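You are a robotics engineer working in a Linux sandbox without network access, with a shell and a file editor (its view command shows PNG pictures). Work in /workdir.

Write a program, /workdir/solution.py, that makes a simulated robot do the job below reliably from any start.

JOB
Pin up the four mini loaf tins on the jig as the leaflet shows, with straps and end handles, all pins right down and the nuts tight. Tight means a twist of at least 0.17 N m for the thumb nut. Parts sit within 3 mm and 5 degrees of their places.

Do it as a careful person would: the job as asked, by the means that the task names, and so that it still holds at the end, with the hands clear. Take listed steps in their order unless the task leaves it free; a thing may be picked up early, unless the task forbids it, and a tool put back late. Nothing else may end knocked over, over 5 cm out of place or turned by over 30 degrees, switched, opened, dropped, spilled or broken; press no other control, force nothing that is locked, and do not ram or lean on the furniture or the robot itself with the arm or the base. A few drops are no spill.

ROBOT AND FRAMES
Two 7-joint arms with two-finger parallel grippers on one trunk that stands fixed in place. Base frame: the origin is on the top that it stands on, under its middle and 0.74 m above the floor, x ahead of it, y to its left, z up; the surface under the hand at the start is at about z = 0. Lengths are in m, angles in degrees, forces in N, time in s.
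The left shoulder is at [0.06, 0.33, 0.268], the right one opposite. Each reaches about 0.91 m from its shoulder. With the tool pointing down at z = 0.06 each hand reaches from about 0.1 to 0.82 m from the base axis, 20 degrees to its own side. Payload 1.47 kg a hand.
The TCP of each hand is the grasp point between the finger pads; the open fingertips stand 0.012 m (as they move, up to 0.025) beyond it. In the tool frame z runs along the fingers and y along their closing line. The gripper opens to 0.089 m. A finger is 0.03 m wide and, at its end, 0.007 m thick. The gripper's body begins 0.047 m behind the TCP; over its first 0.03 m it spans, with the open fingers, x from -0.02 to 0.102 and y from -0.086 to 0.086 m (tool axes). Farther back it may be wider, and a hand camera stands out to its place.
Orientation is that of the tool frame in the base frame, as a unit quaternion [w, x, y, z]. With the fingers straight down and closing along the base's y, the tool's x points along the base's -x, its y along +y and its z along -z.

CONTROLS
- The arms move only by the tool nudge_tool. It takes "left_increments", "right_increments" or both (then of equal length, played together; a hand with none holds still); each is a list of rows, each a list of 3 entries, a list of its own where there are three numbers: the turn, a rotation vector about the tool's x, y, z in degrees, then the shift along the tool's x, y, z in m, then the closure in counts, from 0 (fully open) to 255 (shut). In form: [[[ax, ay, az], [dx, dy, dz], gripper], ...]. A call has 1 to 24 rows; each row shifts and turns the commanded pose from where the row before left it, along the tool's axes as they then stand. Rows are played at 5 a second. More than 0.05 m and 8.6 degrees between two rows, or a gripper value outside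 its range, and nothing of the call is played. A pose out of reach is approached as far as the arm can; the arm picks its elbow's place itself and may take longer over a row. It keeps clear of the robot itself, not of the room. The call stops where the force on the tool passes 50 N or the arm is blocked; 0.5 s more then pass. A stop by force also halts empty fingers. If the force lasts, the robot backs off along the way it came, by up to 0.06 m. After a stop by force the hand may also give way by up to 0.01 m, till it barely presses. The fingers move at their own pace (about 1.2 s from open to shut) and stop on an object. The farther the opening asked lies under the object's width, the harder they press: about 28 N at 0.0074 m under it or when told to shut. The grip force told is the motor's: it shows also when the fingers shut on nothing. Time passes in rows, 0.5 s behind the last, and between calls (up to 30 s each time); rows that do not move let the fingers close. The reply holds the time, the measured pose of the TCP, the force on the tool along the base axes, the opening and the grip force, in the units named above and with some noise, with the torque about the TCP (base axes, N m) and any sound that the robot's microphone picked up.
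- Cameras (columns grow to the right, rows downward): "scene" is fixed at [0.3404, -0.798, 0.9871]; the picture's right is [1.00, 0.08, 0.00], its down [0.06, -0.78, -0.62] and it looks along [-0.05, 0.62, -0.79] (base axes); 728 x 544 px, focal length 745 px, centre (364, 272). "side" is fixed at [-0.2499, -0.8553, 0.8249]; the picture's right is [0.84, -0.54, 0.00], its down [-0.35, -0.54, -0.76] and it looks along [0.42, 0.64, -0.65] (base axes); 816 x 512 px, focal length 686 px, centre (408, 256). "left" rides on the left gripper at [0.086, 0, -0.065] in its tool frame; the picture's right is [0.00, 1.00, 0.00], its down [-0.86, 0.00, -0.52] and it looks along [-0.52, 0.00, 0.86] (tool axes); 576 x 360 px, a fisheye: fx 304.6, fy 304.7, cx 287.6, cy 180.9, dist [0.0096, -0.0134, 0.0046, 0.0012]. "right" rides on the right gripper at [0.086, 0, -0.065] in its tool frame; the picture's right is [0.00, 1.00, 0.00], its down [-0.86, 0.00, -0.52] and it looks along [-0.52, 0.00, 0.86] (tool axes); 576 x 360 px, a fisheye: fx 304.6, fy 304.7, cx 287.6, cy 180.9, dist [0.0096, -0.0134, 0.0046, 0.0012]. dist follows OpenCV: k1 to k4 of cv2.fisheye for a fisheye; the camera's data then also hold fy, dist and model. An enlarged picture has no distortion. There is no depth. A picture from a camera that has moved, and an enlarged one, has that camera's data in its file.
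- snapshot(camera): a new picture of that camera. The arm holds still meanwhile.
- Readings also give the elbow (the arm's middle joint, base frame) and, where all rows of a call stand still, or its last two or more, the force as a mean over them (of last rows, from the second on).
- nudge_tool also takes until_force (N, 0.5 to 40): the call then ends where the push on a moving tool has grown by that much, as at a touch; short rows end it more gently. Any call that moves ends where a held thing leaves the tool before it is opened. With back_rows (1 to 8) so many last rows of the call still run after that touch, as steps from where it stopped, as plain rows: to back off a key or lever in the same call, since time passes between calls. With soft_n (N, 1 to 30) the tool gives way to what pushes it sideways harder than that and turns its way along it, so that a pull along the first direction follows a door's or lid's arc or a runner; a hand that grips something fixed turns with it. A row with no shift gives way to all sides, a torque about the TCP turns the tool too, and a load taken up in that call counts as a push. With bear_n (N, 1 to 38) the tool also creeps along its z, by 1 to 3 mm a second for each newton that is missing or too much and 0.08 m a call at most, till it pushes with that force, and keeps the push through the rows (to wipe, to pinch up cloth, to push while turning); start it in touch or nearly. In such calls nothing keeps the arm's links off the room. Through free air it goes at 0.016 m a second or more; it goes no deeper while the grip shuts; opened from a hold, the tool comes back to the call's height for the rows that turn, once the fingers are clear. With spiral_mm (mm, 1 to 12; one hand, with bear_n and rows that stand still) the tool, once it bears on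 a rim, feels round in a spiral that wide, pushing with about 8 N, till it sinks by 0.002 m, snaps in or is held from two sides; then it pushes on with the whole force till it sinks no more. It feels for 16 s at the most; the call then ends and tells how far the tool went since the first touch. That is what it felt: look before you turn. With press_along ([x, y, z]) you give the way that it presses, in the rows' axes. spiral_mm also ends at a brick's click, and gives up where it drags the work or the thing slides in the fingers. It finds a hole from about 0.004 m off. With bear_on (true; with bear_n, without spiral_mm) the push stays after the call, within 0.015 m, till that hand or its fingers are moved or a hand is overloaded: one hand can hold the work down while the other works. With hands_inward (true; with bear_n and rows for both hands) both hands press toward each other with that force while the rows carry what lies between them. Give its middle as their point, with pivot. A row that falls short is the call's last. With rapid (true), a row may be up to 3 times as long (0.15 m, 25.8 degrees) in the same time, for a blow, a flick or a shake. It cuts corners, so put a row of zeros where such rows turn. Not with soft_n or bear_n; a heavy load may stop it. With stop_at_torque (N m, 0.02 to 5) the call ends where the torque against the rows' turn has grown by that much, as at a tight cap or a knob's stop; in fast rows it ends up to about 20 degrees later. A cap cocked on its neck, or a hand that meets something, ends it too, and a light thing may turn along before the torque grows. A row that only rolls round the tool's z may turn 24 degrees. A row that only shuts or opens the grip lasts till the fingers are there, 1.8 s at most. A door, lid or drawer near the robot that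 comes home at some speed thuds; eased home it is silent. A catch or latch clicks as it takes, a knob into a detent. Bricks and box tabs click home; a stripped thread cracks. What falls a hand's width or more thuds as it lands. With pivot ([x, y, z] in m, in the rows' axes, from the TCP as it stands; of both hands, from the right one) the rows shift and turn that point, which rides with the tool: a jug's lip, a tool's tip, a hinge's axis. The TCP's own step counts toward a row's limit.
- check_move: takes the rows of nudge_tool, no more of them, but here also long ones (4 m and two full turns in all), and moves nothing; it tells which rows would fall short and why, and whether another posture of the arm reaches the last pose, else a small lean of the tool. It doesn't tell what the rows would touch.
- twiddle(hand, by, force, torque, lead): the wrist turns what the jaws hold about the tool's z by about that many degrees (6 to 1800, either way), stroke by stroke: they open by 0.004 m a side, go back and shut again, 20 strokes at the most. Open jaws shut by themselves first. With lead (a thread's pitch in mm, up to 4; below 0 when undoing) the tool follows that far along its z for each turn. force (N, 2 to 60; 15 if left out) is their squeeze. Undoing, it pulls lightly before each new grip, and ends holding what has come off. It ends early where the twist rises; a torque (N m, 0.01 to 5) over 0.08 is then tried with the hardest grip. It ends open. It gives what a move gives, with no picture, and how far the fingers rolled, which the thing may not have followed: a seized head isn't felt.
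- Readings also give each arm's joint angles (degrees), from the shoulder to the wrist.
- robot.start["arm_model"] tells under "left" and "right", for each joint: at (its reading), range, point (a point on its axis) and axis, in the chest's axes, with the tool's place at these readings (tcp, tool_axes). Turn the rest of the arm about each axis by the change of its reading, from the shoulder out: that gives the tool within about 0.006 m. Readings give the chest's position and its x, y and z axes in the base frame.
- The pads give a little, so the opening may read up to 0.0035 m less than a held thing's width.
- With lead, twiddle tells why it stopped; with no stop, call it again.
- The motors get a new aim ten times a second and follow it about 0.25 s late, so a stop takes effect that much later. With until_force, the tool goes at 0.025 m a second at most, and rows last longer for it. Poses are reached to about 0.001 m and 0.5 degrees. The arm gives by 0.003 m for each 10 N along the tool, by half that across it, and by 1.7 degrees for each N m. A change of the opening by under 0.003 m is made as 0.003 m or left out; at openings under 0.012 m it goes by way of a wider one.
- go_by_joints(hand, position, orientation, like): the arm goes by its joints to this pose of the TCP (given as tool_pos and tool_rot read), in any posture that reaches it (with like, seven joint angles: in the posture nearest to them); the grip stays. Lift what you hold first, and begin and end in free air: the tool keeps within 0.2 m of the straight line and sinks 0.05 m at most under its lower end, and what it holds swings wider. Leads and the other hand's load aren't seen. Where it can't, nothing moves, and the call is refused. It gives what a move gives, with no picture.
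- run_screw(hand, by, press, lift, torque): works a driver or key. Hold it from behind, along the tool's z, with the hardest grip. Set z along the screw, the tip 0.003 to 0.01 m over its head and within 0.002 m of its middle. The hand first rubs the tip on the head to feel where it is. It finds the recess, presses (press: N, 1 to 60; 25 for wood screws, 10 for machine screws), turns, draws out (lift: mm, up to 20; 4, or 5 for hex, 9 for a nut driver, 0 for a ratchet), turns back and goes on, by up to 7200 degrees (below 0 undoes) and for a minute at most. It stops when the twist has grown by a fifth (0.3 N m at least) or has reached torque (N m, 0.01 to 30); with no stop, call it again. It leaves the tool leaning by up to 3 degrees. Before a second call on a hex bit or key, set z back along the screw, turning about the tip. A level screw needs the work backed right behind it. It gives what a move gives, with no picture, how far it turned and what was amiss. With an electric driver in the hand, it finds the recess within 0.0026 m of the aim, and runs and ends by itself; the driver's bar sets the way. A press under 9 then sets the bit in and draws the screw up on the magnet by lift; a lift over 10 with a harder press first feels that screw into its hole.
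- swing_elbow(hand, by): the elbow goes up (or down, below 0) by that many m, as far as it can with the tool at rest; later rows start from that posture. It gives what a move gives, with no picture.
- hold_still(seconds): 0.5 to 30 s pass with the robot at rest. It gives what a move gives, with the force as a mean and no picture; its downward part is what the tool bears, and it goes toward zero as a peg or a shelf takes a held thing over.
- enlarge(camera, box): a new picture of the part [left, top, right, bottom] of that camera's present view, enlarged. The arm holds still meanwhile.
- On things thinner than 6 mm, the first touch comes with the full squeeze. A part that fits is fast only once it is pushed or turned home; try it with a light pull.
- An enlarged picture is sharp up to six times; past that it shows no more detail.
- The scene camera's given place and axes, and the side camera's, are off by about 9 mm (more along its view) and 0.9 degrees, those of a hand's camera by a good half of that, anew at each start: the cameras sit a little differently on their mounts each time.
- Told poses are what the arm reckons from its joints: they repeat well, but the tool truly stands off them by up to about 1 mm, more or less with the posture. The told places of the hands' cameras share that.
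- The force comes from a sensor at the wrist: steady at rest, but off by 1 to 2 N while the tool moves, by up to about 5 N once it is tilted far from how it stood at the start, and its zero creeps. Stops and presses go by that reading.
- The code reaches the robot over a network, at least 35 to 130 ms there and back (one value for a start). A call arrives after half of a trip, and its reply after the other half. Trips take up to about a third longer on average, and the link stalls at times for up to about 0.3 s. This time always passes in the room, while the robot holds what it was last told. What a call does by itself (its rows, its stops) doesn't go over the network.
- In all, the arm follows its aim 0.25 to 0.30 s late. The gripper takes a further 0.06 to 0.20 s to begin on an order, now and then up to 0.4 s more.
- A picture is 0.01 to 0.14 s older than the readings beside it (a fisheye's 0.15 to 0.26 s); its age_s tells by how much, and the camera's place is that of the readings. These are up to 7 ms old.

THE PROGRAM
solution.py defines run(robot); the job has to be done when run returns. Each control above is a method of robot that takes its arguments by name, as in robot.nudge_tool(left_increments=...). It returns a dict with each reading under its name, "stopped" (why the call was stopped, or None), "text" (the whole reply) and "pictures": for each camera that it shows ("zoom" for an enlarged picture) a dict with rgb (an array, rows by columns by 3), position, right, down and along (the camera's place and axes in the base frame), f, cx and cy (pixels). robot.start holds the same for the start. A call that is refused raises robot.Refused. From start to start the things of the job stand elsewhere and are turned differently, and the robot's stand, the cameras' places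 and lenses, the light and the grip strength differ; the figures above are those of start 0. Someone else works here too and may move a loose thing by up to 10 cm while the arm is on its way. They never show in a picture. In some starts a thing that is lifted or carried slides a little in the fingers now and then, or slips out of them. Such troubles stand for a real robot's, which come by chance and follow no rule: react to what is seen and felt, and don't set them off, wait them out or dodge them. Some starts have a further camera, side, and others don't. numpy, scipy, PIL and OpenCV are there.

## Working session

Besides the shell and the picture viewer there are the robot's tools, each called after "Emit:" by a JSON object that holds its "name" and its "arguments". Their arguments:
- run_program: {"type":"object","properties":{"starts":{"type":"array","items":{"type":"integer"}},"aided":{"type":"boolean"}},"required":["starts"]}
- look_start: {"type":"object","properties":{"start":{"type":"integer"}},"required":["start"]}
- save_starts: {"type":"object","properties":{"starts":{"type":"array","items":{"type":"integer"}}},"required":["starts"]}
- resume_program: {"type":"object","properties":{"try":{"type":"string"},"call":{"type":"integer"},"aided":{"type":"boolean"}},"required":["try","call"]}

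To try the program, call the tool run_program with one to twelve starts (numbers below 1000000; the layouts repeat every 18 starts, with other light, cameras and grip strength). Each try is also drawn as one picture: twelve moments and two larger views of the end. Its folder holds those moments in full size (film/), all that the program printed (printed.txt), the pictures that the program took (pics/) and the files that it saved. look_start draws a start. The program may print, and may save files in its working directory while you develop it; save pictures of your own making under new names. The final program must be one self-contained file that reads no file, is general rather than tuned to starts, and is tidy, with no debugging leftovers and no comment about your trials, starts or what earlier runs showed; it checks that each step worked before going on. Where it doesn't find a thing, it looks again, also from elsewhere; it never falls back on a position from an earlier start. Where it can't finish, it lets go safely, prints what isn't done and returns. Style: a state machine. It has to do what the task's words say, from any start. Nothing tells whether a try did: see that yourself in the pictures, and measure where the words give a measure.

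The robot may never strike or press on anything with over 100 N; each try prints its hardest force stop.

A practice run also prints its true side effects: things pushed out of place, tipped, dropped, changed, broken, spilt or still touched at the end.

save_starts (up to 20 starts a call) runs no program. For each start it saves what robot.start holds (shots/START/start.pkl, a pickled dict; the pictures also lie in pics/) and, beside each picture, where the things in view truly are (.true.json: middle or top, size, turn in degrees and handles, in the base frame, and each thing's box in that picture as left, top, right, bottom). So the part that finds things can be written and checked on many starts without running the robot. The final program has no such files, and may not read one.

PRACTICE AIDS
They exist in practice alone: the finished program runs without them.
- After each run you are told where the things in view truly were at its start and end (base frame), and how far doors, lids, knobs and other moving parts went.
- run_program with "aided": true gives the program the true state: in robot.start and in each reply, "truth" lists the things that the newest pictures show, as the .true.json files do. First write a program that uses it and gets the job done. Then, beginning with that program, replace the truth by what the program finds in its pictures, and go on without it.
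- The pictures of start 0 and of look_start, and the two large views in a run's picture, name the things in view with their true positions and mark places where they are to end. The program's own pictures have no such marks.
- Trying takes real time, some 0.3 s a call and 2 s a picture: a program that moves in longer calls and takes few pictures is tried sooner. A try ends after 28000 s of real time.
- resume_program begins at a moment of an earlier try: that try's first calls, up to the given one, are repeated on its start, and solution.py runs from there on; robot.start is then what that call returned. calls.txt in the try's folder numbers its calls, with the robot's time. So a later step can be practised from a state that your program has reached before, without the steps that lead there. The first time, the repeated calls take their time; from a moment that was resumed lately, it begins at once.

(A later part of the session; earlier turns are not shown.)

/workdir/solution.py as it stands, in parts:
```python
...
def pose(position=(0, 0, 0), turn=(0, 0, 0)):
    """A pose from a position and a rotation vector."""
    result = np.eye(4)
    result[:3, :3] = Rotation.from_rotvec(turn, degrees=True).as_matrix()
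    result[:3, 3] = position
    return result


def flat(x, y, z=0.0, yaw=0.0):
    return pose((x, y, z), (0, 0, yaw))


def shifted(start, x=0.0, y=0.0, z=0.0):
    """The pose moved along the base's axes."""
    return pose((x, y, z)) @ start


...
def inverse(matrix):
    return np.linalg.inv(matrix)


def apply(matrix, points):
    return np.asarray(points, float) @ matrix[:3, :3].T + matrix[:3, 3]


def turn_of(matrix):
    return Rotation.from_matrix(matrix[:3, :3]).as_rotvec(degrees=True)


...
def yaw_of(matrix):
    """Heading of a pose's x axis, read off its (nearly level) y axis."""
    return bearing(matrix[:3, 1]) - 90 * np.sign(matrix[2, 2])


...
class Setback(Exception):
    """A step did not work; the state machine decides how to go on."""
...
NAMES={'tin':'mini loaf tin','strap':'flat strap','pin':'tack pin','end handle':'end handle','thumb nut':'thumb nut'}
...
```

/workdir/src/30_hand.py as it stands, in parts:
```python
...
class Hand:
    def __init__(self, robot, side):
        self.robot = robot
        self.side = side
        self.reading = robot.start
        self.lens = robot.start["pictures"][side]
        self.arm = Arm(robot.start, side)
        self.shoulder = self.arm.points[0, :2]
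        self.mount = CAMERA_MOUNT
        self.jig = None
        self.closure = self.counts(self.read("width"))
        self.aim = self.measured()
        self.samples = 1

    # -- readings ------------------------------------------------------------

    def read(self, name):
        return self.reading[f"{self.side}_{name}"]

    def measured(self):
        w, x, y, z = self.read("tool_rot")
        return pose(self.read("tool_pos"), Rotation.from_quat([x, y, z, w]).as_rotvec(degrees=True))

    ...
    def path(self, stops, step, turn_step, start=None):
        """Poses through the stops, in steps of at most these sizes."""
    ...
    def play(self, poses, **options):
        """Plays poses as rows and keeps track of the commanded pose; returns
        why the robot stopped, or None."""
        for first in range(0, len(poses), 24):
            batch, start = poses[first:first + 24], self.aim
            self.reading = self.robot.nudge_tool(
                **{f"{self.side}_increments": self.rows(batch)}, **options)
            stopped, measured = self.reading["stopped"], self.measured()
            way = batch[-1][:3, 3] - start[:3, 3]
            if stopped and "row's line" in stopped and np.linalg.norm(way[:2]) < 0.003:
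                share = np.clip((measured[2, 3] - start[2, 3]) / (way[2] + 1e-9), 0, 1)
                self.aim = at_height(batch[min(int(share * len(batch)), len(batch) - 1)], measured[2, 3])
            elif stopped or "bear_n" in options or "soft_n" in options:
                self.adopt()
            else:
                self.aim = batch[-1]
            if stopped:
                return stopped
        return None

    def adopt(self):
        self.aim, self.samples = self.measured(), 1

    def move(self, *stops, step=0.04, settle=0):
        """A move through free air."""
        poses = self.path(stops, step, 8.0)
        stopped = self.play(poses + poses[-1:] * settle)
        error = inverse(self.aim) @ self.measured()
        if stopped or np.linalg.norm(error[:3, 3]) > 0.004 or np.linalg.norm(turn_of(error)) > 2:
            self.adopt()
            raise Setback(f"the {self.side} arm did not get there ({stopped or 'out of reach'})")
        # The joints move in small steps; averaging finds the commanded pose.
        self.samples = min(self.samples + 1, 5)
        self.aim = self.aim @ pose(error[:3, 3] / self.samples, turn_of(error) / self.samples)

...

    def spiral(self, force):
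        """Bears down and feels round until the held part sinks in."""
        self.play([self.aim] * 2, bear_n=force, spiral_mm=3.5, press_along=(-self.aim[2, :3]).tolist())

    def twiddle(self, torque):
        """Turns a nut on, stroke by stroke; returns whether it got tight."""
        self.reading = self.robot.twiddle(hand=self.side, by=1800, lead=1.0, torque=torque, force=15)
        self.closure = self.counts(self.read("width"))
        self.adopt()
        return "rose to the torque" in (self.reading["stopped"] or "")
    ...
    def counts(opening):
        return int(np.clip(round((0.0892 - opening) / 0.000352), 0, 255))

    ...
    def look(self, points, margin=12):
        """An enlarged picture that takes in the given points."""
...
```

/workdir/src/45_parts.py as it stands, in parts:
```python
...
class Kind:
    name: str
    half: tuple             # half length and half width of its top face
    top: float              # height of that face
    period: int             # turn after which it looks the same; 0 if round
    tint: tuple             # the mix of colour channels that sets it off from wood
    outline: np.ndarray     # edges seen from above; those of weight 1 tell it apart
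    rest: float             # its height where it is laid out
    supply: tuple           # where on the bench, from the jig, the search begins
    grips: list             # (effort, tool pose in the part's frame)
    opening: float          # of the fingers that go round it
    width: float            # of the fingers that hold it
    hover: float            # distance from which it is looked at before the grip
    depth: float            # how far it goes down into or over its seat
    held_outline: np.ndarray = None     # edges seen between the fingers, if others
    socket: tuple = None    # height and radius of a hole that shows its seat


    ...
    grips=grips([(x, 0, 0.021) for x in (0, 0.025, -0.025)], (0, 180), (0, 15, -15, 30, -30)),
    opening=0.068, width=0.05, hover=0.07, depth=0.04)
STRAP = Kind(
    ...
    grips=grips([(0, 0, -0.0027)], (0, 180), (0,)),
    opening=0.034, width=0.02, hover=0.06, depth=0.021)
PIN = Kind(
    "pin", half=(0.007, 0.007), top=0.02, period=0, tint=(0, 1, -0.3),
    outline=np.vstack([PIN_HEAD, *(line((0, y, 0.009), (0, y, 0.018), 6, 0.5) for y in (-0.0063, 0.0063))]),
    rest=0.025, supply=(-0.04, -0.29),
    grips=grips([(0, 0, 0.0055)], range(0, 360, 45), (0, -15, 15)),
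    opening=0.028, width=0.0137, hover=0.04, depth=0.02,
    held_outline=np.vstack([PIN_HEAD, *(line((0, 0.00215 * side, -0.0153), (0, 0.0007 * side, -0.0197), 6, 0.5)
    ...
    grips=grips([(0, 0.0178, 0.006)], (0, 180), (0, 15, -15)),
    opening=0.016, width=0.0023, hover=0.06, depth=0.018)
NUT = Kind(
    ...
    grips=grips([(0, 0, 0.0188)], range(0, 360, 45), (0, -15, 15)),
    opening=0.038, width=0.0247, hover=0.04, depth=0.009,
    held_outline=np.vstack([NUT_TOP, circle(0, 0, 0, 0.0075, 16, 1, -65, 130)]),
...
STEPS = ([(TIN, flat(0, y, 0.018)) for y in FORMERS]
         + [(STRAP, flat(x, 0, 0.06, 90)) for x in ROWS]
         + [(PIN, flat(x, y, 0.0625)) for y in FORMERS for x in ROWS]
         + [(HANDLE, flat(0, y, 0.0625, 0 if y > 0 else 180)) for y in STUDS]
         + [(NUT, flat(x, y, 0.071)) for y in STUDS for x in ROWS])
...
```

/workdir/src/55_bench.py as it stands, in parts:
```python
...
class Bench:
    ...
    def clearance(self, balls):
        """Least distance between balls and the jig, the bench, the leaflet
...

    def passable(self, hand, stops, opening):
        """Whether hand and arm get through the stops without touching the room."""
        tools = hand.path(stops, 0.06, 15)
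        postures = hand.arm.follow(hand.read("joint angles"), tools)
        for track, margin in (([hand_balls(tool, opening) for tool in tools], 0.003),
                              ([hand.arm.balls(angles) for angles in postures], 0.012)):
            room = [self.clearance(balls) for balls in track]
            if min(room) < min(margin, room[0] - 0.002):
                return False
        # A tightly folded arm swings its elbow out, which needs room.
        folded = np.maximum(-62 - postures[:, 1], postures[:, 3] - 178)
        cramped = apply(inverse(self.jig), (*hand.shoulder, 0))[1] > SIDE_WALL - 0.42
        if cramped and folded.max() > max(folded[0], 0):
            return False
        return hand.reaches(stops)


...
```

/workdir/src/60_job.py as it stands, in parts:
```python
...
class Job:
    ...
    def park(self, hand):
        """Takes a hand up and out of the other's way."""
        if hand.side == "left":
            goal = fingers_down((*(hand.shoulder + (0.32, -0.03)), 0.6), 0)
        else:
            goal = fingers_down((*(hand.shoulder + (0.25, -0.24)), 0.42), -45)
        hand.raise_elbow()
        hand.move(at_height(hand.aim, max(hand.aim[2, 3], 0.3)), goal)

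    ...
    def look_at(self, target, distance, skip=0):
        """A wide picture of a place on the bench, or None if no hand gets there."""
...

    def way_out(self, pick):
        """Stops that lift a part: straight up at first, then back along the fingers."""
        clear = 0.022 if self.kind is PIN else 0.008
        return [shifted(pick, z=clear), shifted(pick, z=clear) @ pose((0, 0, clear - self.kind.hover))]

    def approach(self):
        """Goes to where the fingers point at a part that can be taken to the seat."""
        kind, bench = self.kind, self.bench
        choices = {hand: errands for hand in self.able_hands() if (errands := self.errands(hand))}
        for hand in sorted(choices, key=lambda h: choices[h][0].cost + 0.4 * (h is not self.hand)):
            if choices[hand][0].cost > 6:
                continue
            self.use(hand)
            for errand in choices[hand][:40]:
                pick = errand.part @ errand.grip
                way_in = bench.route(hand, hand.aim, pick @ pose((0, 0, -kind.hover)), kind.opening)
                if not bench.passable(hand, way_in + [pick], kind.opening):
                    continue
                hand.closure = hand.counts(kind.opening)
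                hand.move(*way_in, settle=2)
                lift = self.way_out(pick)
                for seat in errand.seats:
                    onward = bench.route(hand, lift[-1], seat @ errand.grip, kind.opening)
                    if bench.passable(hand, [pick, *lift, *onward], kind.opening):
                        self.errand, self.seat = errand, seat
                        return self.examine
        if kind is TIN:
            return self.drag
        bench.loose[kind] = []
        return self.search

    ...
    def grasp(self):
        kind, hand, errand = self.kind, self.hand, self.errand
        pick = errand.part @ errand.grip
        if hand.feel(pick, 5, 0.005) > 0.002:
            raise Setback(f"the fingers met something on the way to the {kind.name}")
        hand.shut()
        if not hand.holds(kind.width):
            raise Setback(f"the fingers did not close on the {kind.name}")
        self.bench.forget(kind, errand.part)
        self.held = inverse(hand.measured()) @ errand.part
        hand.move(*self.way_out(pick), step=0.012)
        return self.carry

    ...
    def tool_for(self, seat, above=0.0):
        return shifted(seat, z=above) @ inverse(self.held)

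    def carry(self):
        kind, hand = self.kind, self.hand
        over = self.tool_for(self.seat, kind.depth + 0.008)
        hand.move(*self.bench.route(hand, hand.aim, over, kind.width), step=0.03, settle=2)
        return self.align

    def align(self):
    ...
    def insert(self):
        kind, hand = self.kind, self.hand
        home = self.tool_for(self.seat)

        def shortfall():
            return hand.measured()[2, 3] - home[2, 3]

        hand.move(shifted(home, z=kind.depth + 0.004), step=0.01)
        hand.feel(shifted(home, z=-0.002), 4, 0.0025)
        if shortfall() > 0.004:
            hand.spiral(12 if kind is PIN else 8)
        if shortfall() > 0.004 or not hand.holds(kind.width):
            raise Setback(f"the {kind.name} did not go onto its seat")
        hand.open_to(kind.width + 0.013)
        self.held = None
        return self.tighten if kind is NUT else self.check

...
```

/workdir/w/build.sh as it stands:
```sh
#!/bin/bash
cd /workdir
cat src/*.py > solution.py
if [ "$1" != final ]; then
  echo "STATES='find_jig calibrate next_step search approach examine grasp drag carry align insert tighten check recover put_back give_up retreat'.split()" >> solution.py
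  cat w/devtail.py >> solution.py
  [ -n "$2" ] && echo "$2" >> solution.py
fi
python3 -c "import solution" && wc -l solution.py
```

View /workdir/w/m1.png

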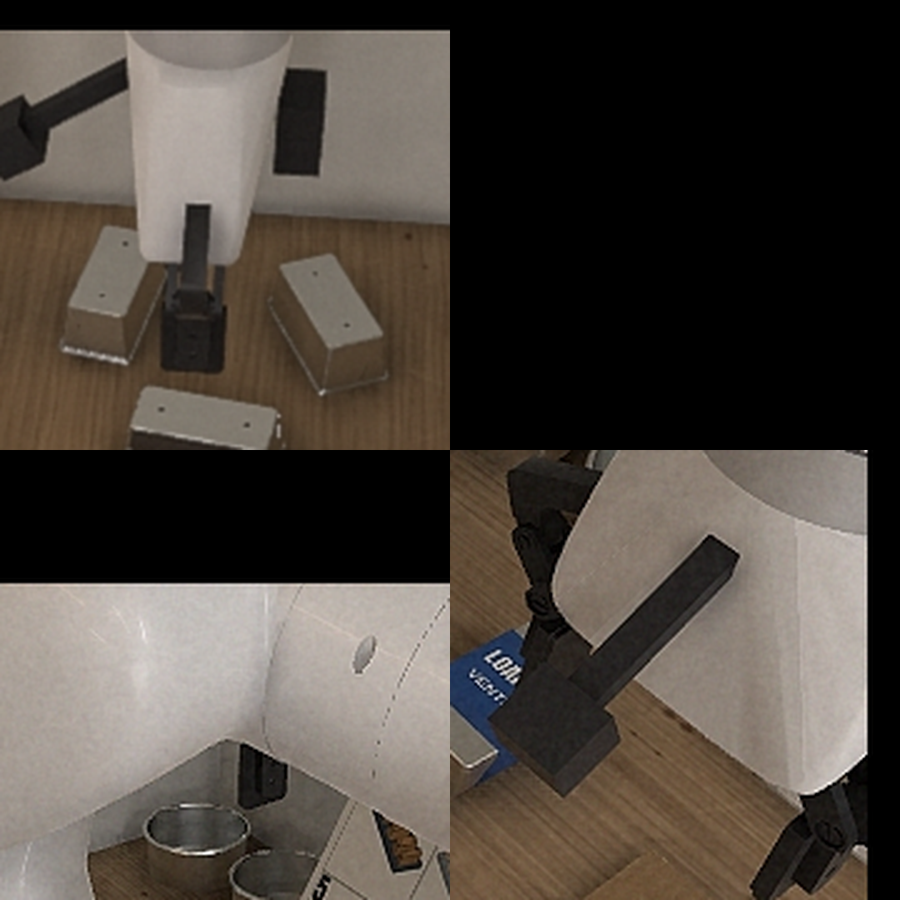

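```bash
cd /workdir && cp -r src w/src_v1 && python3 - <<'E'
import re
def sub(f,a,b,n=1):
    s=open(f).read(); assert a in s,(f,a); open(f,'w').write(s.replace(a,b,n))
H='src/30_hand.py'
sub(H,'''        self.aim = self.measured()
        self.samples = 1

''','''        self.adopt()

''')
sub(H,'''    def adopt(self):
        self.aim, self.samples = self.measured(), 1
''','''    def adopt(self):
        """Takes the measured pose for the commanded one until a free move tells better."""
        self.aim, self.samples = self.measured(), 0
''')
sub(H,'''        if stopped or np.linalg.norm(error[:3, 3]) > 0.004 or np.linalg.norm(turn_of(error)) > 2:
''','''        miss = max(np.linalg.norm(error[:3, 3]) / 0.004, np.linalg.norm(turn_of(error)) / 2)
        if stopped or miss > (1 if self.samples else 3):
''')
sub(H,'''    def spiral(self, force):
        """Bears down and feels round until the held part sinks in."""
        self.play([self.aim] * 2, bear_n=force, spiral_mm=3.5, press_along=(-self.aim[2, :3]).tolist())

    def twiddle(self, torque):
        """Turns a nut on, stroke by stroke; returns whether it got tight."""
        self.reading = self.robot.twiddle(hand=self.side, by=1800, lead=1.0, torque=torque, force=15)
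        self.closure = self.counts(self.read("width"))
''','''    def bear(self, force, rows, **options):
        """Presses straight down with a steady force."""
        self.play([self.aim] * rows, bear_n=force, press_along=(-self.aim[2, :3]).tolist(), **options)

    def twiddle(self, torque):
        """Turns a nut on, stroke by stroke; returns whether it got tight."""
        try:
            self.reading = self.robot.twiddle(hand=self.side, by=1800, lead=1.0, torque=torque, force=15)
        except self.robot.Refused:
            self.reading = self.robot.hold_still(seconds=0.5)
        self.closure = self.counts(self.read("width"))
''')
P='src/45_parts.py'
sub(P,'''    depth: float            # how far it goes down into or over its seat
''','''    depth: float            # how far it goes down into or over its seat
    cruise: float           # height at which it is carried over the bench
    bottom: float = 0.0     # height of its lowest point
''')
sub(P,'depth=0.04)','depth=0.04, cruise=0.05)')
sub(P,'depth=0.021)','depth=0.021, cruise=0.03)')
sub(P,'depth=0.02,','depth=0.02, cruise=0.053, bottom=-0.02,')
sub(P,'depth=0.018)','depth=0.018, cruise=0.04)')
sub(P,'depth=0.009,','depth=0.009, cruise=0.04,')
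B='src/55_bench.py'
sub(B,'''    def passable(self, hand, stops, opening):
        """Whether hand and arm get through the stops without touching the room."""
''','''    def carrying_routes(self, hand, kind, start, seat, held):
        """Stops that bring a held part over its seat, the safest first: low, and
        along the jig rather than over it, so that a part which slips comes to no harm."""
        end = inverse(self.jig) @ seat
        x, y, _ = (inverse(self.jig) @ start @ held)[:3, 3]
        high = max(0.09, end[2, 3] + kind.bottom + kind.depth + 0.019)
        lane = 0.095 + abs(end[0, :2]) @ kind.half
        corner = 0.21 + np.hypot(*kind.half)
        entry = np.clip(y, -corner, corner)
        plans = [[(side, entry, kind.cruise), (side, end[1, 3], kind.cruise), (side, end[1, 3], high)]
                 for side in sorted((-lane, lane), key=lambda side: abs(side - end[0, 3]) + 0.2 * abs(side - x))]
        head_on = [(end[0, 3], entry, kind.cruise), (end[0, 3], entry, high)]
        if abs(y) > 0.21:
            plans.insert(0 if end[1, 3] * np.sign(y) > 0.1 else 2, head_on)
        routes = []
        for plan in plans + [[(x, y, high)], [(x, y, 0.16), (*end[:2, 3], 0.16)]]:
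            places = [flat(px, py, pz - kind.bottom, yaw_of(end)) for px, py, pz in [*plan, (*end[:2, 3], high)]]
            stops = [self.jig @ place @ inverse(held) for place in places]
            load = np.array([(u * kind.half[0], v * kind.half[1], kind.bottom)
                             for u in (-1, -0.5, 0, 0.5, 1) for v in (-1, 1)])
            points = np.vstack([apply(tool @ held, load) for tool in hand.path(stops, 0.02, 10, start)])
            if self.clearance(np.c_[points, np.zeros(len(points))]) > 0.007 or len(plan) < 3 and plan is not head_on:
                routes.append(stops + [shifted(seat, z=kind.depth + 0.008) @ inverse(held)])
        return routes

    def passable(self, hand, stops, opening):
        """Whether hand and arm get through the stops without touching the room."""
''')
J='src/60_job.py'
sub(J,'max(hand.aim[2, 3], 0.3)','max(hand.aim[2, 3], 0.16)')
sub(J,'''    def way_out(self, pick):
        """Stops that lift a part: straight up at first, then back along the fingers."""
        clear = 0.022 if self.kind is PIN else 0.008
        return [shifted(pick, z=clear), shifted(pick, z=clear) @ pose((0, 0, clear - self.kind.hover))]
''','''    def lifted(self, errand):
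        """The tool's pose with an errand's part raised to where it is carried."""
        kind = self.kind
        rise = max(kind.cruise - kind.bottom - errand.part[2, 3], 0.015)
        return shifted(errand.part @ errand.grip, z=rise)
''')
sub(J,'''                lift = self.way_out(pick)
                for seat in errand.seats:
                    onward = bench.route(hand, lift[-1], seat @ errand.grip, kind.opening)
                    if bench.passable(hand, [pick, *lift, *onward], kind.opening):
''','''                lift = self.lifted(errand)
                for seat in errand.seats:
                    if any(bench.passable(hand, [pick, lift, *route, seat @ errand.grip], kind.opening)
                           for route in bench.carrying_routes(hand, kind, lift, seat, inverse(errand.grip))):
''')
sub(J,'hand.move(*self.way_out(pick), step=0.012)','hand.move(self.lifted(errand), step=0.012)')
sub(J,'''        over = self.tool_for(self.seat, kind.depth + 0.008)
        hand.move(*self.bench.route(hand, hand.aim, over, kind.width), step=0.03, settle=2)
        return self.align
''','''        for route in self.bench.carrying_routes(hand, kind, hand.aim, self.seat, self.held):
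            if self.bench.passable(hand, route, kind.width):
                hand.move(*route, step=0.03, settle=2)
                return self.align
        raise Setback(f"there is no way to carry the {kind.name} to its seat")
''')
sub(J,'''        if shortfall() > 0.004:
            hand.spiral(12 if kind is PIN else 8)
''','''        if shortfall() > 0.004:
            hand.bear(8, 10)
        if shortfall() > 0.004:
            hand.bear(12 if kind is PIN else 8, 2, spiral_mm=3.5)
''')
E
cat > w/drop.py <<'E'
# practice only: let go of chosen parts somewhere on their way, then photograph where they lie
import random
rng=random.Random()
_carry=Job.carry
def photo(self,target,dist,skip=0):
    v=self.look_at(np.array(target),dist,skip)
    return v
def carry(self):
    kind,hand=self.kind,self.hand
    n=sum(k is kind for k,_ in self.steps)
    if not DROP(self,kind,n):
        return _carry(self)
    for route in self.bench.carrying_routes(hand,kind,hand.aim,self.seat,self.held):
        if self.bench.passable(hand,route,kind.width): break
    poses=hand.path(route,0.03,8.0)
    k=0 if rng.random()<0.3 else rng.randrange(len(poses)-1)
    rows=hand.rows(poses); last=min(k+3,len(poses)-1)
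    for r in rows[k:]: r[2]=hand.counts(kind.width+0.014)
    rows=rows[:last+1]
    while rows:
        hand.reading=self.robot.nudge_tool(**{hand.side+'_increments':rows[:24]}); rows=rows[24:]
    hand.closure=hand.counts(kind.width+0.014); hand.adopt()
    at=poses[min(k+1,last)]@self.held; self.held=None
    hand.move(shifted(hand.aim,z=0.05),settle=6)
    first=len(ROBOT.log)
    photo(self,(*at[:2,3],0.02),0.3)
    T=[o for o in ROBOT.truth if o.get('name')==NAMES[kind.name] and 'centre' in o]
    known=[apply(p,(0,0,0)) for p in self.bench.loose[kind]]+[apply(self.bench.jig@s,(0,0,0)) for k_,s in STEPS if k_ is kind]+SEEN
    T=[o for o in T if min(np.linalg.norm(np.array(o['centre'])[:2]-q[:2]) for q in known)>0.006]
    o=min(T,key=lambda o:np.linalg.norm(np.array(o['centre'])[:2]-at[:2,3])) if T else None
    print('DROP',kind.name,'row %d/%d'%(k,len(poses)),'at',np.round((inverse(self.bench.jig)@at)[:3,3],3),'->',o and (np.round(apply(inverse(self.bench.jig),o['centre']),3),o.get('turn'),o.get('tilt')),'pics from #%d'%first)
    tgt=np.array(o['centre']) if o else np.array((*at[:2,3],0.02))
    if o: SEEN.append(tgt)
    v=photo(self,tgt,0.2,rng.randrange(3))
    if v is not None and o: self.hand.look(tgt+np.array([(x,y,0) for x in(-1,1) for y in(-1,1)])*(kind.half[0]+0.025))
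    MOUNTS[self.hand.side]=self.hand.mount
    pickle.dump(({h.side:(h.mount,h.jig) for h in self.hands}),open('cal.pkl','wb'))
    self.steps.pop(0)
    if STOP(self,kind,n): self.steps=[]
    return self.next_step
SEEN=[]; MOUNTS={}
Job.carry=carry
_init=Job.__init__
def init(self,robot):
    _init(self,robot)
    rng.seed(int(robot.start['pictures']['scene']['rgb'][::7,::7].sum()))
    global MODE; MODE=rng.random()
Job.__init__=init
E
w/build.sh dev "$(cat w/drop.py; echo 'DROP=lambda s,kind,n: True
STOP=lambda s,kind,n: False')"; sed -n 1,400p solution.py >/dev/null; python3 - <<'E'
import json,glob
j=json.load(open(sorted(glob.glob('/workdir/shots/*/pics/000_scene.true.json'))[0]))
print(j[0] if isinstance(j,list) else list(j.items())[0])
E
```

```text
1472 solution.py
('time_s', 0.0)
```

```bash
cd /workdir && w/build.sh dev "$(cat w/drop.py; echo 'DROP=lambda s,kind,n: MODE<0.45 or kind not in (TIN,STRAP)
STOP=lambda s,kind,n: False')"
```

```text
1472 solution.py
```

Emit:
{"name": "run_program", "arguments": {"starts": [2,6,7,8,11,10,18,35], "aided": true}}

```text
start 2: the program ran to its end; ended at 650 s after 596 calls; force stops 0; side effects: none; picture: runs/014_start2/film.png
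truly, at the start (base frame, m): mini loaf tin middle [0.138, 0.209, 0.021], turned 155.0 degrees; mini loaf tin middle [0.24, 0.46, 0.021], turned 104.0 degrees; mini loaf tin middle [0.403, 0.305, 0.021], turned -114.0 degrees; mini loaf tin middle [0.414, 0.451, 0.021], turned -95.0 degrees; flat strap middle [0.418, 0.05, 0.015], turned -90.0 degrees; flat strap middle [0.466, 0.05, 0.015], turned -90.0 degrees; tack pin middle [0.195, -0.205, 0.025], turned -90.0 degrees; tack pin middle [0.195, -0.25, 0.025], turned -90.0 degrees; tack pin middle [0.238, -0.205, 0.025], turned -90.0 degrees; tack pin middle [0.238, -0.25, 0.025], turned -90.0 degrees; tack pin middle [0.281, -0.205, 0.025], turned -90.0 degrees; tack pin middle [0.281, -0.25, 0.025], turned -90.0 degrees; tack pin middle [0.324, -0.205, 0.025], turned -90.0 degrees; tack pin middle [0.324, -0.25, 0.025], turned -90.0 degrees; end handle middle [0.43, -0.183, 0.009], turned -105.0 degrees; end handle middle [0.487, -0.288, 0.009], turned -102.0 degrees
truly, at the end (base frame, m): mini loaf tin middle [0.301, 0.089, 0.039], turned -90.0 degrees; mini loaf tin middle [0.299, 0.166, 0.039], turned 90.0 degrees; mini loaf tin middle [0.3, 0.01, 0.039], turned -90.0 degrees; mini loaf tin middle [0.299, -0.068, 0.039], turned -90.0 degrees; flat strap middle [0.332, 0.05, 0.061], turned -90.0 degrees; flat strap middle [0.268, 0.049, 0.061], turned -90.0 degrees; tack pin middle [0.187, -0.129, 0.007], turned 28.0 degrees; tack pin middle [0.252, -0.233, 0.032], turned -59.0 degrees; tack pin middle [0.279, -0.196, 0.032], turned -86.0 degrees; tack pin middle [0.36, -0.218, 0.007], turned -30.0 degrees; tack pin middle [0.197, -0.059, 0.007], turned -178.0 degrees; tack pin middle [0.4, -0.093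, 0.007], turned 7.0 degrees; tack pin middle [0.307, -0.181, 0.007], turned -88.0 degrees; tack pin middle [0.372, -0.176, 0.007], turned -173.0 degrees; end handle middle [0.369, -0.185, 0.024], turned -99.0 degrees; end handle middle [0.445, -0.233, 0.009], turned 23.0 degrees
 417.5 #405 recover !!!!!!!! the fingers met something on the way to the pin
 423.9 #412 recover !!!!!!!! the fingers met something on the way to the pin
 430.3 #419 recover !!!!!!!! the fingers met something on the way to the pin
 436.7 #426 recover !!!!!!!! the fingers met something on the way to the pin
END t 650.2

start 6: the program ran to its end; ended at 362 s after 220 calls; force stops 0; side effects: none; picture: runs/014_start6/film.png
truly, at the start (base frame, m): mini loaf tin middle [0.165, 0.496, 0.021], turned -89.0 degrees; mini loaf tin middle [0.099, 0.616, 0.021], turned 91.0 degrees; mini loaf tin middle [0.36, 0.532, 0.021], turned -65.0 degrees; mini loaf tin middle [0.29, 0.657, 0.021], turned 128.0 degrees; flat strap middle [0.414, 0.252, 0.015], turned -90.0 degrees; flat strap middle [0.466, 0.25, 0.015], turned -90.0 degrees; tack pin middle [0.195, -0.005, 0.025], turned -90.0 degrees; tack pin middle [0.195, -0.05, 0.025], turned -90.0 degrees; tack pin middle [0.238, -0.005, 0.025], turned -90.0 degrees; tack pin middle [0.238, -0.05, 0.025], turned -90.0 degrees; tack pin middle [0.281, -0.005, 0.025], turned -90.0 degrees; tack pin middle [0.281, -0.05, 0.025], turned -90.0 degrees; tack pin middle [0.324, -0.005, 0.025], turned -90.0 degrees; tack pin middle [0.324, -0.05, 0.025], turned -90.0 degrees; end handle middle [0.489, -0.017, 0.009], turned -98.0 degrees; end handle middle [0.45, -0.115, 0.009], turned -104.0 degrees
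truly, at the end (base frame, m): mini loaf tin middle [0.299, 0.289, 0.039], turned -90.0 degrees; mini loaf tin middle [0.3, 0.366, 0.039], turned 90.0 degrees; mini loaf tin middle [0.299, 0.132, 0.039], turned -90.0 degrees; mini loaf tin middle [0.3, 0.211, 0.039], turned 90.0 degrees; flat strap middle [0.414, 0.252, 0.015], turned -90.0 degrees; flat strap middle [0.269, 0.25, 0.061], turned -90.0 degrees; tack pin middle [0.195, -0.005, 0.025], turned -90.0 degrees; tack pin middle [0.195, -0.05, 0.025], turned -90.0 degrees; tack pin middle [0.238, -0.005, 0.025], turned -90.0 degrees; tack pin middle [0.238, -0.05, 0.025], turned -90.0 degrees; tack pin middle [0.281, -0.005, 0.025], turned -90.0 degrees; tack pin middle [0.281, -0.05, 0.025], turned -90.0 degrees; tack pin middle [0.324, -0.005, 0.025], turned -90.0 degrees; tack pin middle [0.324, -0.05, 0.025], turned -90.0 degrees; end handle middle [0.489, -0.017, 0.009], turned -98.0 degrees; end handle middle [0.45, -0.115, 0.009], turned -104.0 degrees
 355.3 #218 give_up !!!!!!!! no strap was found within reach
Stopped because no strap was found within reach. Not done: 1 x strap, 8 x pin, 2 x end handle, 4 x thumb nut
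END t 362.5

start 7: the program ran to its end; ended at 423 s after 331 calls; force stops 0; side effects: none; picture: runs/014_start7/film.png
truly, at the start (base frame, m): mini loaf tin middle [0.132, 0.665, 0.021], turned 164.0 degrees; mini loaf tin middle [0.166, 0.842, 0.021], turned 109.0 degrees; mini loaf tin middle [0.348, 0.735, 0.021], turned -68.0 degrees; mini loaf tin middle [0.399, 0.869, 0.021], turned 99.0 degrees; flat strap middle [0.418, 0.45, 0.015], turned -90.0 degrees; flat strap middle [0.466, 0.45, 0.015], turned -90.0 degrees; tack pin middle [0.195, 0.195, 0.025], turned -90.0 degrees; tack pin middle [0.195, 0.15, 0.025], turned -90.0 degrees; tack pin middle [0.238, 0.195, 0.025], turned -90.0 degrees; tack pin middle [0.238, 0.15, 0.025], turned -90.0 degrees; tack pin middle [0.281, 0.195, 0.025], turned -90.0 degrees; tack pin middle [0.281, 0.15, 0.025], turned -90.0 degrees; tack pin middle [0.324, 0.195, 0.025], turned -90.0 degrees; tack pin middle [0.324, 0.15, 0.025], turned -90.0 degrees; end handle middle [0.43, 0.164, 0.009], turned -95.0 degrees; end handle middle [0.47, 0.073, 0.009], turned -68.0 degrees
truly, at the end (base frame, m): mini loaf tin middle [0.299, 0.333, 0.039], turned 90.0 degrees; mini loaf tin middle [0.299, 0.568, 0.039], turned 90.0 degrees; mini loaf tin middle [0.299, 0.411, 0.039], turned -90.0 degrees; mini loaf tin middle [0.3, 0.489, 0.039], turned 90.0 degrees; flat strap middle [0.332, 0.449, 0.061], turned -90.0 degrees; flat strap middle [0.268, 0.45, 0.061], turned -90.0 degrees; tack pin middle [0.195, 0.195, 0.025], turned -90.0 degrees; tack pin middle [0.222, 0.173, 0.032], turned -41.0 degrees; tack pin middle [0.239, 0.196, 0.025], turned -91.0 degrees; tack pin middle [0.28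, 0.239, 0.007], turned -114.0 degrees; tack pin middle [0.281, 0.195, 0.025], turned -106.0 degrees; tack pin middle [0.298, 0.185, 0.032], turned -63.0 degrees; tack pin middle [0.187, 0.23, 0.007], turned -105.0 degrees; tack pin middle [0.286, 0.114, 0.011], turned 98.0 degrees; end handle middle [0.43, 0.164, 0.009], turned -95.0 degrees; end handle middle [0.47, 0.073, 0.009], turned -68.0 degrees
 386.2 #293 recover !!!!!!!! the fingers met something on the way to the pin
 392.2 #300 recover !!!!!!!! the fingers met something on the way to the pin
 398.3 #307 recover !!!!!!!! the fingers met something on the way to the pin
 404.4 #314 recover !!!!!!!! the fingers met something on the way to the pin
 410.6 #321 recover !!!!!!!! the fingers met something on the way to the pin
 416.7 #328 give_up !!!!!!!! the fingers met something on the way to the pin
Stopped because the fingers met something on the way to the pin. Not done: 2 x pin, 2 x end handle, 4 x thumb nut
END t 423.4

start 8: the program ran to its end; ended at 600 s after 461 calls; force stops 0; side effects: none; picture: runs/014_start8/film.png
truly, at the start (base frame, m): mini loaf tin middle [0.135, 0.677, 0.021], turned -122.0 degrees; mini loaf tin middle [0.174, 0.817, 0.021], turned -158.0 degrees; mini loaf tin middle [0.443, 0.734, 0.021], turned -97.0 degrees; mini loaf tin middle [0.398, 0.873, 0.021], turned 27.0 degrees; flat strap middle [0.418, 0.45, 0.015], turned -90.0 degrees; flat strap middle [0.466, 0.45, 0.015], turned -90.0 degrees; tack pin middle [0.195, 0.195, 0.025], turned -90.0 degrees; tack pin middle [0.195, 0.15, 0.025], turned -90.0 degrees; tack pin middle [0.238, 0.195, 0.025], turned -90.0 degrees; tack pin middle [0.238, 0.15, 0.025], turned -90.0 degrees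; tack pin middle [0.281, 0.195, 0.025], turned -90.0 degrees; tack pin middle [0.281, 0.15, 0.025], turned -90.0 degrees; tack pin middle [0.324, 0.195, 0.025], turned -90.0 degrees; tack pin middle [0.324, 0.15, 0.025], turned -90.0 degrees; end handle middle [0.421, 0.184, 0.009], turned -94.0 degrees; end handle middle [0.466, 0.078, 0.009], turned -80.0 degrees
truly, at the end (base frame, m): mini loaf tin middle [0.299, 0.567, 0.039], turned 90.0 degrees; mini loaf tin middle [0.299, 0.333, 0.039], turned 90.0 degrees; mini loaf tin middle [0.299, 0.411, 0.039], turned -90.0 degrees; mini loaf tin middle [0.299, 0.489, 0.039], turned -90.0 degrees; flat strap middle [0.333, 0.449, 0.061], turned -90.0 degrees; flat strap middle [0.268, 0.45, 0.061], turned -90.0 degrees; tack pin middle [0.38, 0.53, 0.007], turned 180.0 degrees; tack pin middle [0.307, 0.204, 0.032], turned -66.0 degrees; tack pin middle [0.116, 0.244, 0.007], turned 53.0 degrees; tack pin middle [0.244, 0.234, 0.007], turned 91.0 degrees; tack pin middle [0.402, 0.316, 0.007], turned 0.0 degrees; tack pin middle [0.335, 0.23, 0.011], turned -18.0 degrees; tack pin middle [0.2, 0.319, 0.007], turned 1.0 degrees; tack pin middle [0.275, 0.488, 0.07], turned 129.0 degrees; end handle middle [0.391, 0.182, 0.009], turned -94.0 degrees; end handle middle [0.443, 0.183, 0.011], turned 59.0 degrees
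END t 599.9

start 11: the program ran to its end; ended at 236 s after 187 calls; force stops 1, the hardest at 50 N; side effects: none; picture: runs/014_start11/film.png
truly, at the start (base frame, m): mini loaf tin middle [0.098, 0.213, 0.021], turned 77.0 degrees; mini loaf tin middle [0.223, 0.396, 0.021], turned -107.0 degrees; mini loaf tin middle [0.458, 0.328, 0.021], turned -111.0 degrees; mini loaf tin middle [0.425, 0.484, 0.021], turned -141.0 degrees; flat strap middle [0.416, 0.053, 0.015], turned -91.0 degrees; flat strap middle [0.466, 0.05, 0.015], turned -90.0 degrees; tack pin middle [0.195, -0.205, 0.025], turned -90.0 degrees; tack pin middle [0.195, -0.25, 0.025], turned -90.0 degrees; tack pin middle [0.238, -0.205, 0.025], turned -90.0 degrees; tack pin middle [0.238, -0.25, 0.025], turned -90.0 degrees; tack pin middle [0.281, -0.205, 0.025], turned -90.0 degrees; tack pin middle [0.281, -0.25, 0.025], turned -90.0 degrees; tack pin middle [0.324, -0.205, 0.025], turned -90.0 degrees; tack pin middle [0.324, -0.25, 0.025], turned -90.0 degrees; end handle middle [0.432, -0.227, 0.009], turned -80.0 degrees; end handle middle [0.436, -0.327, 0.009], turned -65.0 degrees
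truly, at the end (base frame, m): mini loaf tin middle [0.098, 0.213, 0.021], turned 77.0 degrees; mini loaf tin middle [0.24, 0.377, 0.021], turned -109.0 degrees; mini loaf tin middle [0.448, 0.015, 0.038], turned -102.0 degrees; mini loaf tin middle [0.353, 0.442, 0.021], turned -175.0 degrees; flat strap middle [0.416, 0.053, 0.015], turned -91.0 degrees; flat strap middle [0.467, 0.05, 0.015], turned -90.0 degrees; tack pin middle [0.195, -0.205, 0.025], turned -90.0 degrees; tack pin middle [0.195, -0.25, 0.025], turned -90.0 degrees; tack pin middle [0.238, -0.205, 0.025], turned -90.0 degrees; tack pin middle [0.238, -0.25, 0.025], turned -90.0 degrees; tack pin middle [0.281, -0.205, 0.025], turned -90.0 degrees; tack pin middle [0.281, -0.25, 0.025], turned -90.0 degrees; tack pin middle [0.324, -0.205, 0.025], turned -90.0 degrees; tack pin middle [0.324, -0.25, 0.025], turned -90.0 degrees; end handle middle [0.432, -0.227, 0.009], turned -80.0 degrees; end handle middle [0.436, -0.327, 0.009], turned -65.0 degrees
 207.8 #154 recover !!!!!!!! the left arm did not get there (out of reach)
 212.2 #160 recover !!!!!!!! the left arm did not get there (out of reach)
 216.8 #166 recover !!!!!!!! the left arm did not get there (stopped in row 1 (left hand): the force on the tool passed its limit at 50 N (the readings are from after the stop); the commanded pose is now the measured one)
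 220.9 #172 recover !!!!!!!! the left arm did not get there (out of reach)
 225.3 #178 recover !!!!!!!! the left arm did not get there (out of reach)
 229.7 #184 give_up !!!!!!!! the left arm did not get there (out of reach)
Stopped because the left arm did not get there (out of reach). Not done: 2 x strap, 8 x pin, 2 x end handle, 4 x thumb nut
END t 236.0

start 10: the program ran to its end; ended at 639 s after 477 calls; force stops 0; side effects: none; picture: runs/014_start10/film.png
truly, at the start (base frame, m): mini loaf tin middle [0.091, 0.717, 0.021], turned 1.0 degrees; mini loaf tin middle [0.212, 0.847, 0.021], turned 123.0 degrees; mini loaf tin middle [0.32, 0.715, 0.021], turned -88.0 degrees; mini loaf tin middle [0.394, 0.848, 0.021], turned 76.0 degrees; flat strap middle [0.418, 0.45, 0.015], turned -90.0 degrees; flat strap middle [0.466, 0.45, 0.015], turned -90.0 degrees; tack pin middle [0.195, 0.195, 0.025], turned -90.0 degrees; tack pin middle [0.195, 0.15, 0.025], turned -90.0 degrees; tack pin middle [0.238, 0.195, 0.025], turned -90.0 degrees; tack pin middle [0.238, 0.15, 0.025], turned -90.0 degrees; tack pin middle [0.281, 0.195, 0.025], turned -90.0 degrees; tack pin middle [0.281, 0.15, 0.025], turned -90.0 degrees; tack pin middle [0.324, 0.195, 0.025], turned -90.0 degrees; tack pin middle [0.324, 0.15, 0.025], turned -90.0 degrees; end handle middle [0.499, 0.187, 0.009], turned -71.0 degrees; end handle middle [0.483, 0.092, 0.009], turned -100.0 degrees
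truly, at the end (base frame, m): mini loaf tin middle [0.299, 0.567, 0.039], turned -90.0 degrees; mini loaf tin middle [0.299, 0.333, 0.039], turned 90.0 degrees; mini loaf tin middle [0.299, 0.41, 0.039], turned -90.0 degrees; mini loaf tin middle [0.3, 0.489, 0.039], turned 90.0 degrees; flat strap middle [0.332, 0.45, 0.061], turned -90.0 degrees; flat strap middle [0.268, 0.451, 0.061], turned -90.0 degrees; tack pin middle [0.264, 0.23, 0.007], turned 94.0 degrees; tack pin middle [0.361, 0.231, 0.007], turned -58.0 degrees; tack pin middle [0.099, 0.227, 0.007], turned -101.0 degrees; tack pin middle [0.292, 0.239, 0.02], turned 102.0 degrees; tack pin middle [0.393, 0.445, 0.007], turned 19.0 degrees; tack pin middle [0.29, 0.224, 0.007], turned 106.0 degrees; tack pin middle [0.193, 0.376, 0.007], turned -6.0 degrees; tack pin middle [0.221, 0.396, 0.007], turned 9.0 degrees; end handle middle [0.492, 0.192, 0.009], turned -68.0 degrees; end handle middle [0.32, 0.178, 0.034], turned -85.0 degrees
 600.5 #439 recover !!!!!!!! the fingers met something on the way to the thumb nut
 606.9 #446 recover !!!!!!!! the fingers met something on the way to the thumb nut
 613.3 #453 recover !!!!!!!! the fingers met something on the way to the thumb nut
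 619.7 #460 recover !!!!!!!! the fingers met something on the way to the thumb nut
 626.0 #467 recover !!!!!!!! the fingers met something on the way to the thumb nut
 632.4 #474 give_up !!!!!!!! the fingers met something on the way to the thumb nut
Stopped because the fingers met something on the way to the thumb nut. Not done: 3 x thumb nut
END t 639.0

start 18: the program ran to its end; ended at 523 s after 328 calls; force stops 0; side effects: none; picture: runs/014_start18/film.png
truly, at the start (base frame, m): mini loaf tin middle [0.055, 0.139, 0.021], turned -73.0 degrees; mini loaf tin middle [0.237, 0.362, 0.021], turned 168.0 degrees; mini loaf tin middle [0.317, 0.203, 0.021], turned -100.0 degrees; mini loaf tin middle [0.407, 0.342, 0.021], turned 24.0 degrees; flat strap middle [0.418, -0.05, 0.015], turned -90.0 degrees; flat strap middle [0.466, -0.05, 0.015], turned -90.0 degrees; tack pin middle [0.195, -0.305, 0.025], turned -90.0 degrees; tack pin middle [0.195, -0.35, 0.025], turned -90.0 degrees; tack pin middle [0.238, -0.305, 0.025], turned -90.0 degrees; tack pin middle [0.238, -0.35, 0.025], turned -90.0 degrees; tack pin middle [0.281, -0.305, 0.025], turned -90.0 degrees; tack pin middle [0.281, -0.35, 0.025], turned -90.0 degrees; tack pin middle [0.324, -0.305, 0.025], turned -90.0 degrees; tack pin middle [0.324, -0.35, 0.025], turned -90.0 degrees; end handle middle [0.418, -0.294, 0.009], turned -114.0 degrees; end handle middle [0.493, -0.36, 0.009], turned -90.0 degrees
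truly, at the end (base frame, m): mini loaf tin middle [0.055, 0.139, 0.021], turned -73.0 degrees; mini loaf tin middle [0.438, 0.139, 0.03], turned 116.0 degrees; mini loaf tin middle [0.411, -0.159, 0.04], turned -92.0 degrees; mini loaf tin middle [0.416, 0.258, 0.021], turned -89.0 degrees; flat strap middle [0.418, -0.052, 0.015], turned -90.0 degrees; flat strap middle [0.414, -0.05, 0.018], turned -90.0 degrees; tack pin middle [0.195, -0.305, 0.025], turned -90.0 degrees; tack pin middle [0.195, -0.35, 0.025], turned -90.0 degrees; tack pin middle [0.238, -0.305, 0.025], turned -90.0 degrees; tack pin middle [0.238, -0.35, 0.025], turned -90.0 degrees; tack pin middle [0.281, -0.305, 0.025], turned -90.0 degrees; tack pin middle [0.281, -0.35, 0.025], turned -90.0 degrees; tack pin middle [0.324, -0.305, 0.025], turned -90.0 degrees; tack pin middle [0.324, -0.35, 0.025], turned -90.0 degrees; end handle middle [0.418, -0.294, 0.009], turned -114.0 degrees; end handle middle [0.493, -0.36, 0.009], turned -90.0 degrees
 159.4 #105 recover !!!!!!!! the right arm did not get there (out of reach)
 174.6 #118 recover !!!!!!!! the tin was no longer where it had been seen
 221.9 #152 recover !!!!!!!! the tin was no longer where it had been seen
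 280.0 #193 recover !!!!!!!! the right arm did not get there (stopped in row 2 (right hand): the held thing left the tool; the commanded pose is now the measured one)
 327.4 #230 recover !!!!!!!! the strap was no longer where it had been seen
 514.1 #326 give_up !!!!!!!! no strap was found within reach
Stopped because no strap was found within reach. Not done: 1 x strap, 8 x pin, 2 x end handle, 4 x thumb nut
END t 522.8

start 35: the program ran to its end; ended at 127 s after 106 calls; force stops 0; side effects: none; picture: runs/014_start35/film.png
truly, at the start (base frame, m): mini loaf tin middle [0.079, 0.566, 0.021], turned -122.0 degrees; mini loaf tin middle [0.21, 0.748, 0.021], turned 145.0 degrees; mini loaf tin middle [0.36, 0.627, 0.021], turned -78.0 degrees; mini loaf tin middle [0.341, 0.75, 0.021], turned 47.0 degrees; flat strap middle [0.418, 0.35, 0.015], turned -90.0 degrees; flat strap middle [0.466, 0.35, 0.015], turned -90.0 degrees; tack pin middle [0.195, 0.095, 0.025], turned -90.0 degrees; tack pin middle [0.195, 0.05, 0.025], turned -90.0 degrees; tack pin middle [0.238, 0.095, 0.025], turned -90.0 degrees; tack pin middle [0.238, 0.05, 0.025], turned -90.0 degrees; tack pin middle [0.281, 0.095, 0.025], turned -90.0 degrees; tack pin middle [0.281, 0.05, 0.025], turned -90.0 degrees; tack pin middle [0.324, 0.095, 0.025], turned -90.0 degrees; tack pin middle [0.324, 0.05, 0.025], turned -90.0 degrees; end handle middle [0.475, 0.105, 0.009], turned -97.0 degrees; end handle middle [0.309, -0.063, 0.009], turned -74.0 degrees
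truly, at the end (base frame, m): mini loaf tin middle [0.079, 0.566, 0.021], turned -122.0 degrees; mini loaf tin middle [0.389, 0.689, 0.025], turned -84.0 degrees; mini loaf tin middle [0.36, 0.623, 0.021], turned -81.0 degrees; mini loaf tin middle [0.342, 0.762, 0.021], turned 53.0 degrees; flat strap middle [0.418, 0.35, 0.015], turned -90.0 degrees; flat strap middle [0.466, 0.35, 0.015], turned -90.0 degrees; tack pin middle [0.195, 0.095, 0.025], turned -90.0 degrees; tack pin middle [0.195, 0.05, 0.025], turned -90.0 degrees; tack pin middle [0.238, 0.095, 0.025], turned -90.0 degrees; tack pin middle [0.238, 0.05, 0.025], turned -90.0 degrees; tack pin middle [0.281, 0.095, 0.025], turned -90.0 degrees; tack pin middle [0.281, 0.05, 0.025], turned -90.0 degrees; tack pin middle [0.324, 0.095, 0.025], turned -90.0 degrees; tack pin middle [0.324, 0.05, 0.025], turned -90.0 degrees; end handle middle [0.475, 0.105, 0.009], turned -97.0 degrees; end handle middle [0.309, -0.063, 0.009], turned -74.0 degrees
  87.6 #68 recover !!!!!!!! the fingers met something on the way to the tin
  94.2 #75 recover !!!!!!!! the fingers met something on the way to the tin
 100.8 #82 recover !!!!!!!! the fingers met something on the way to the tin
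 107.3 #89 recover !!!!!!!! the fingers met something on the way to the tin
 113.9 #96 recover !!!!!!!! the fingers met something on the way to the tin
 120.5 #103 give_up !!!!!!!! the fingers met something on the way to the tin
Stopped because the fingers met something on the way to the tin. Not done: 3 x tin, 2 x strap, 8 x pin, 2 x end handle, 4 x thumb nut
END t 127.0
```

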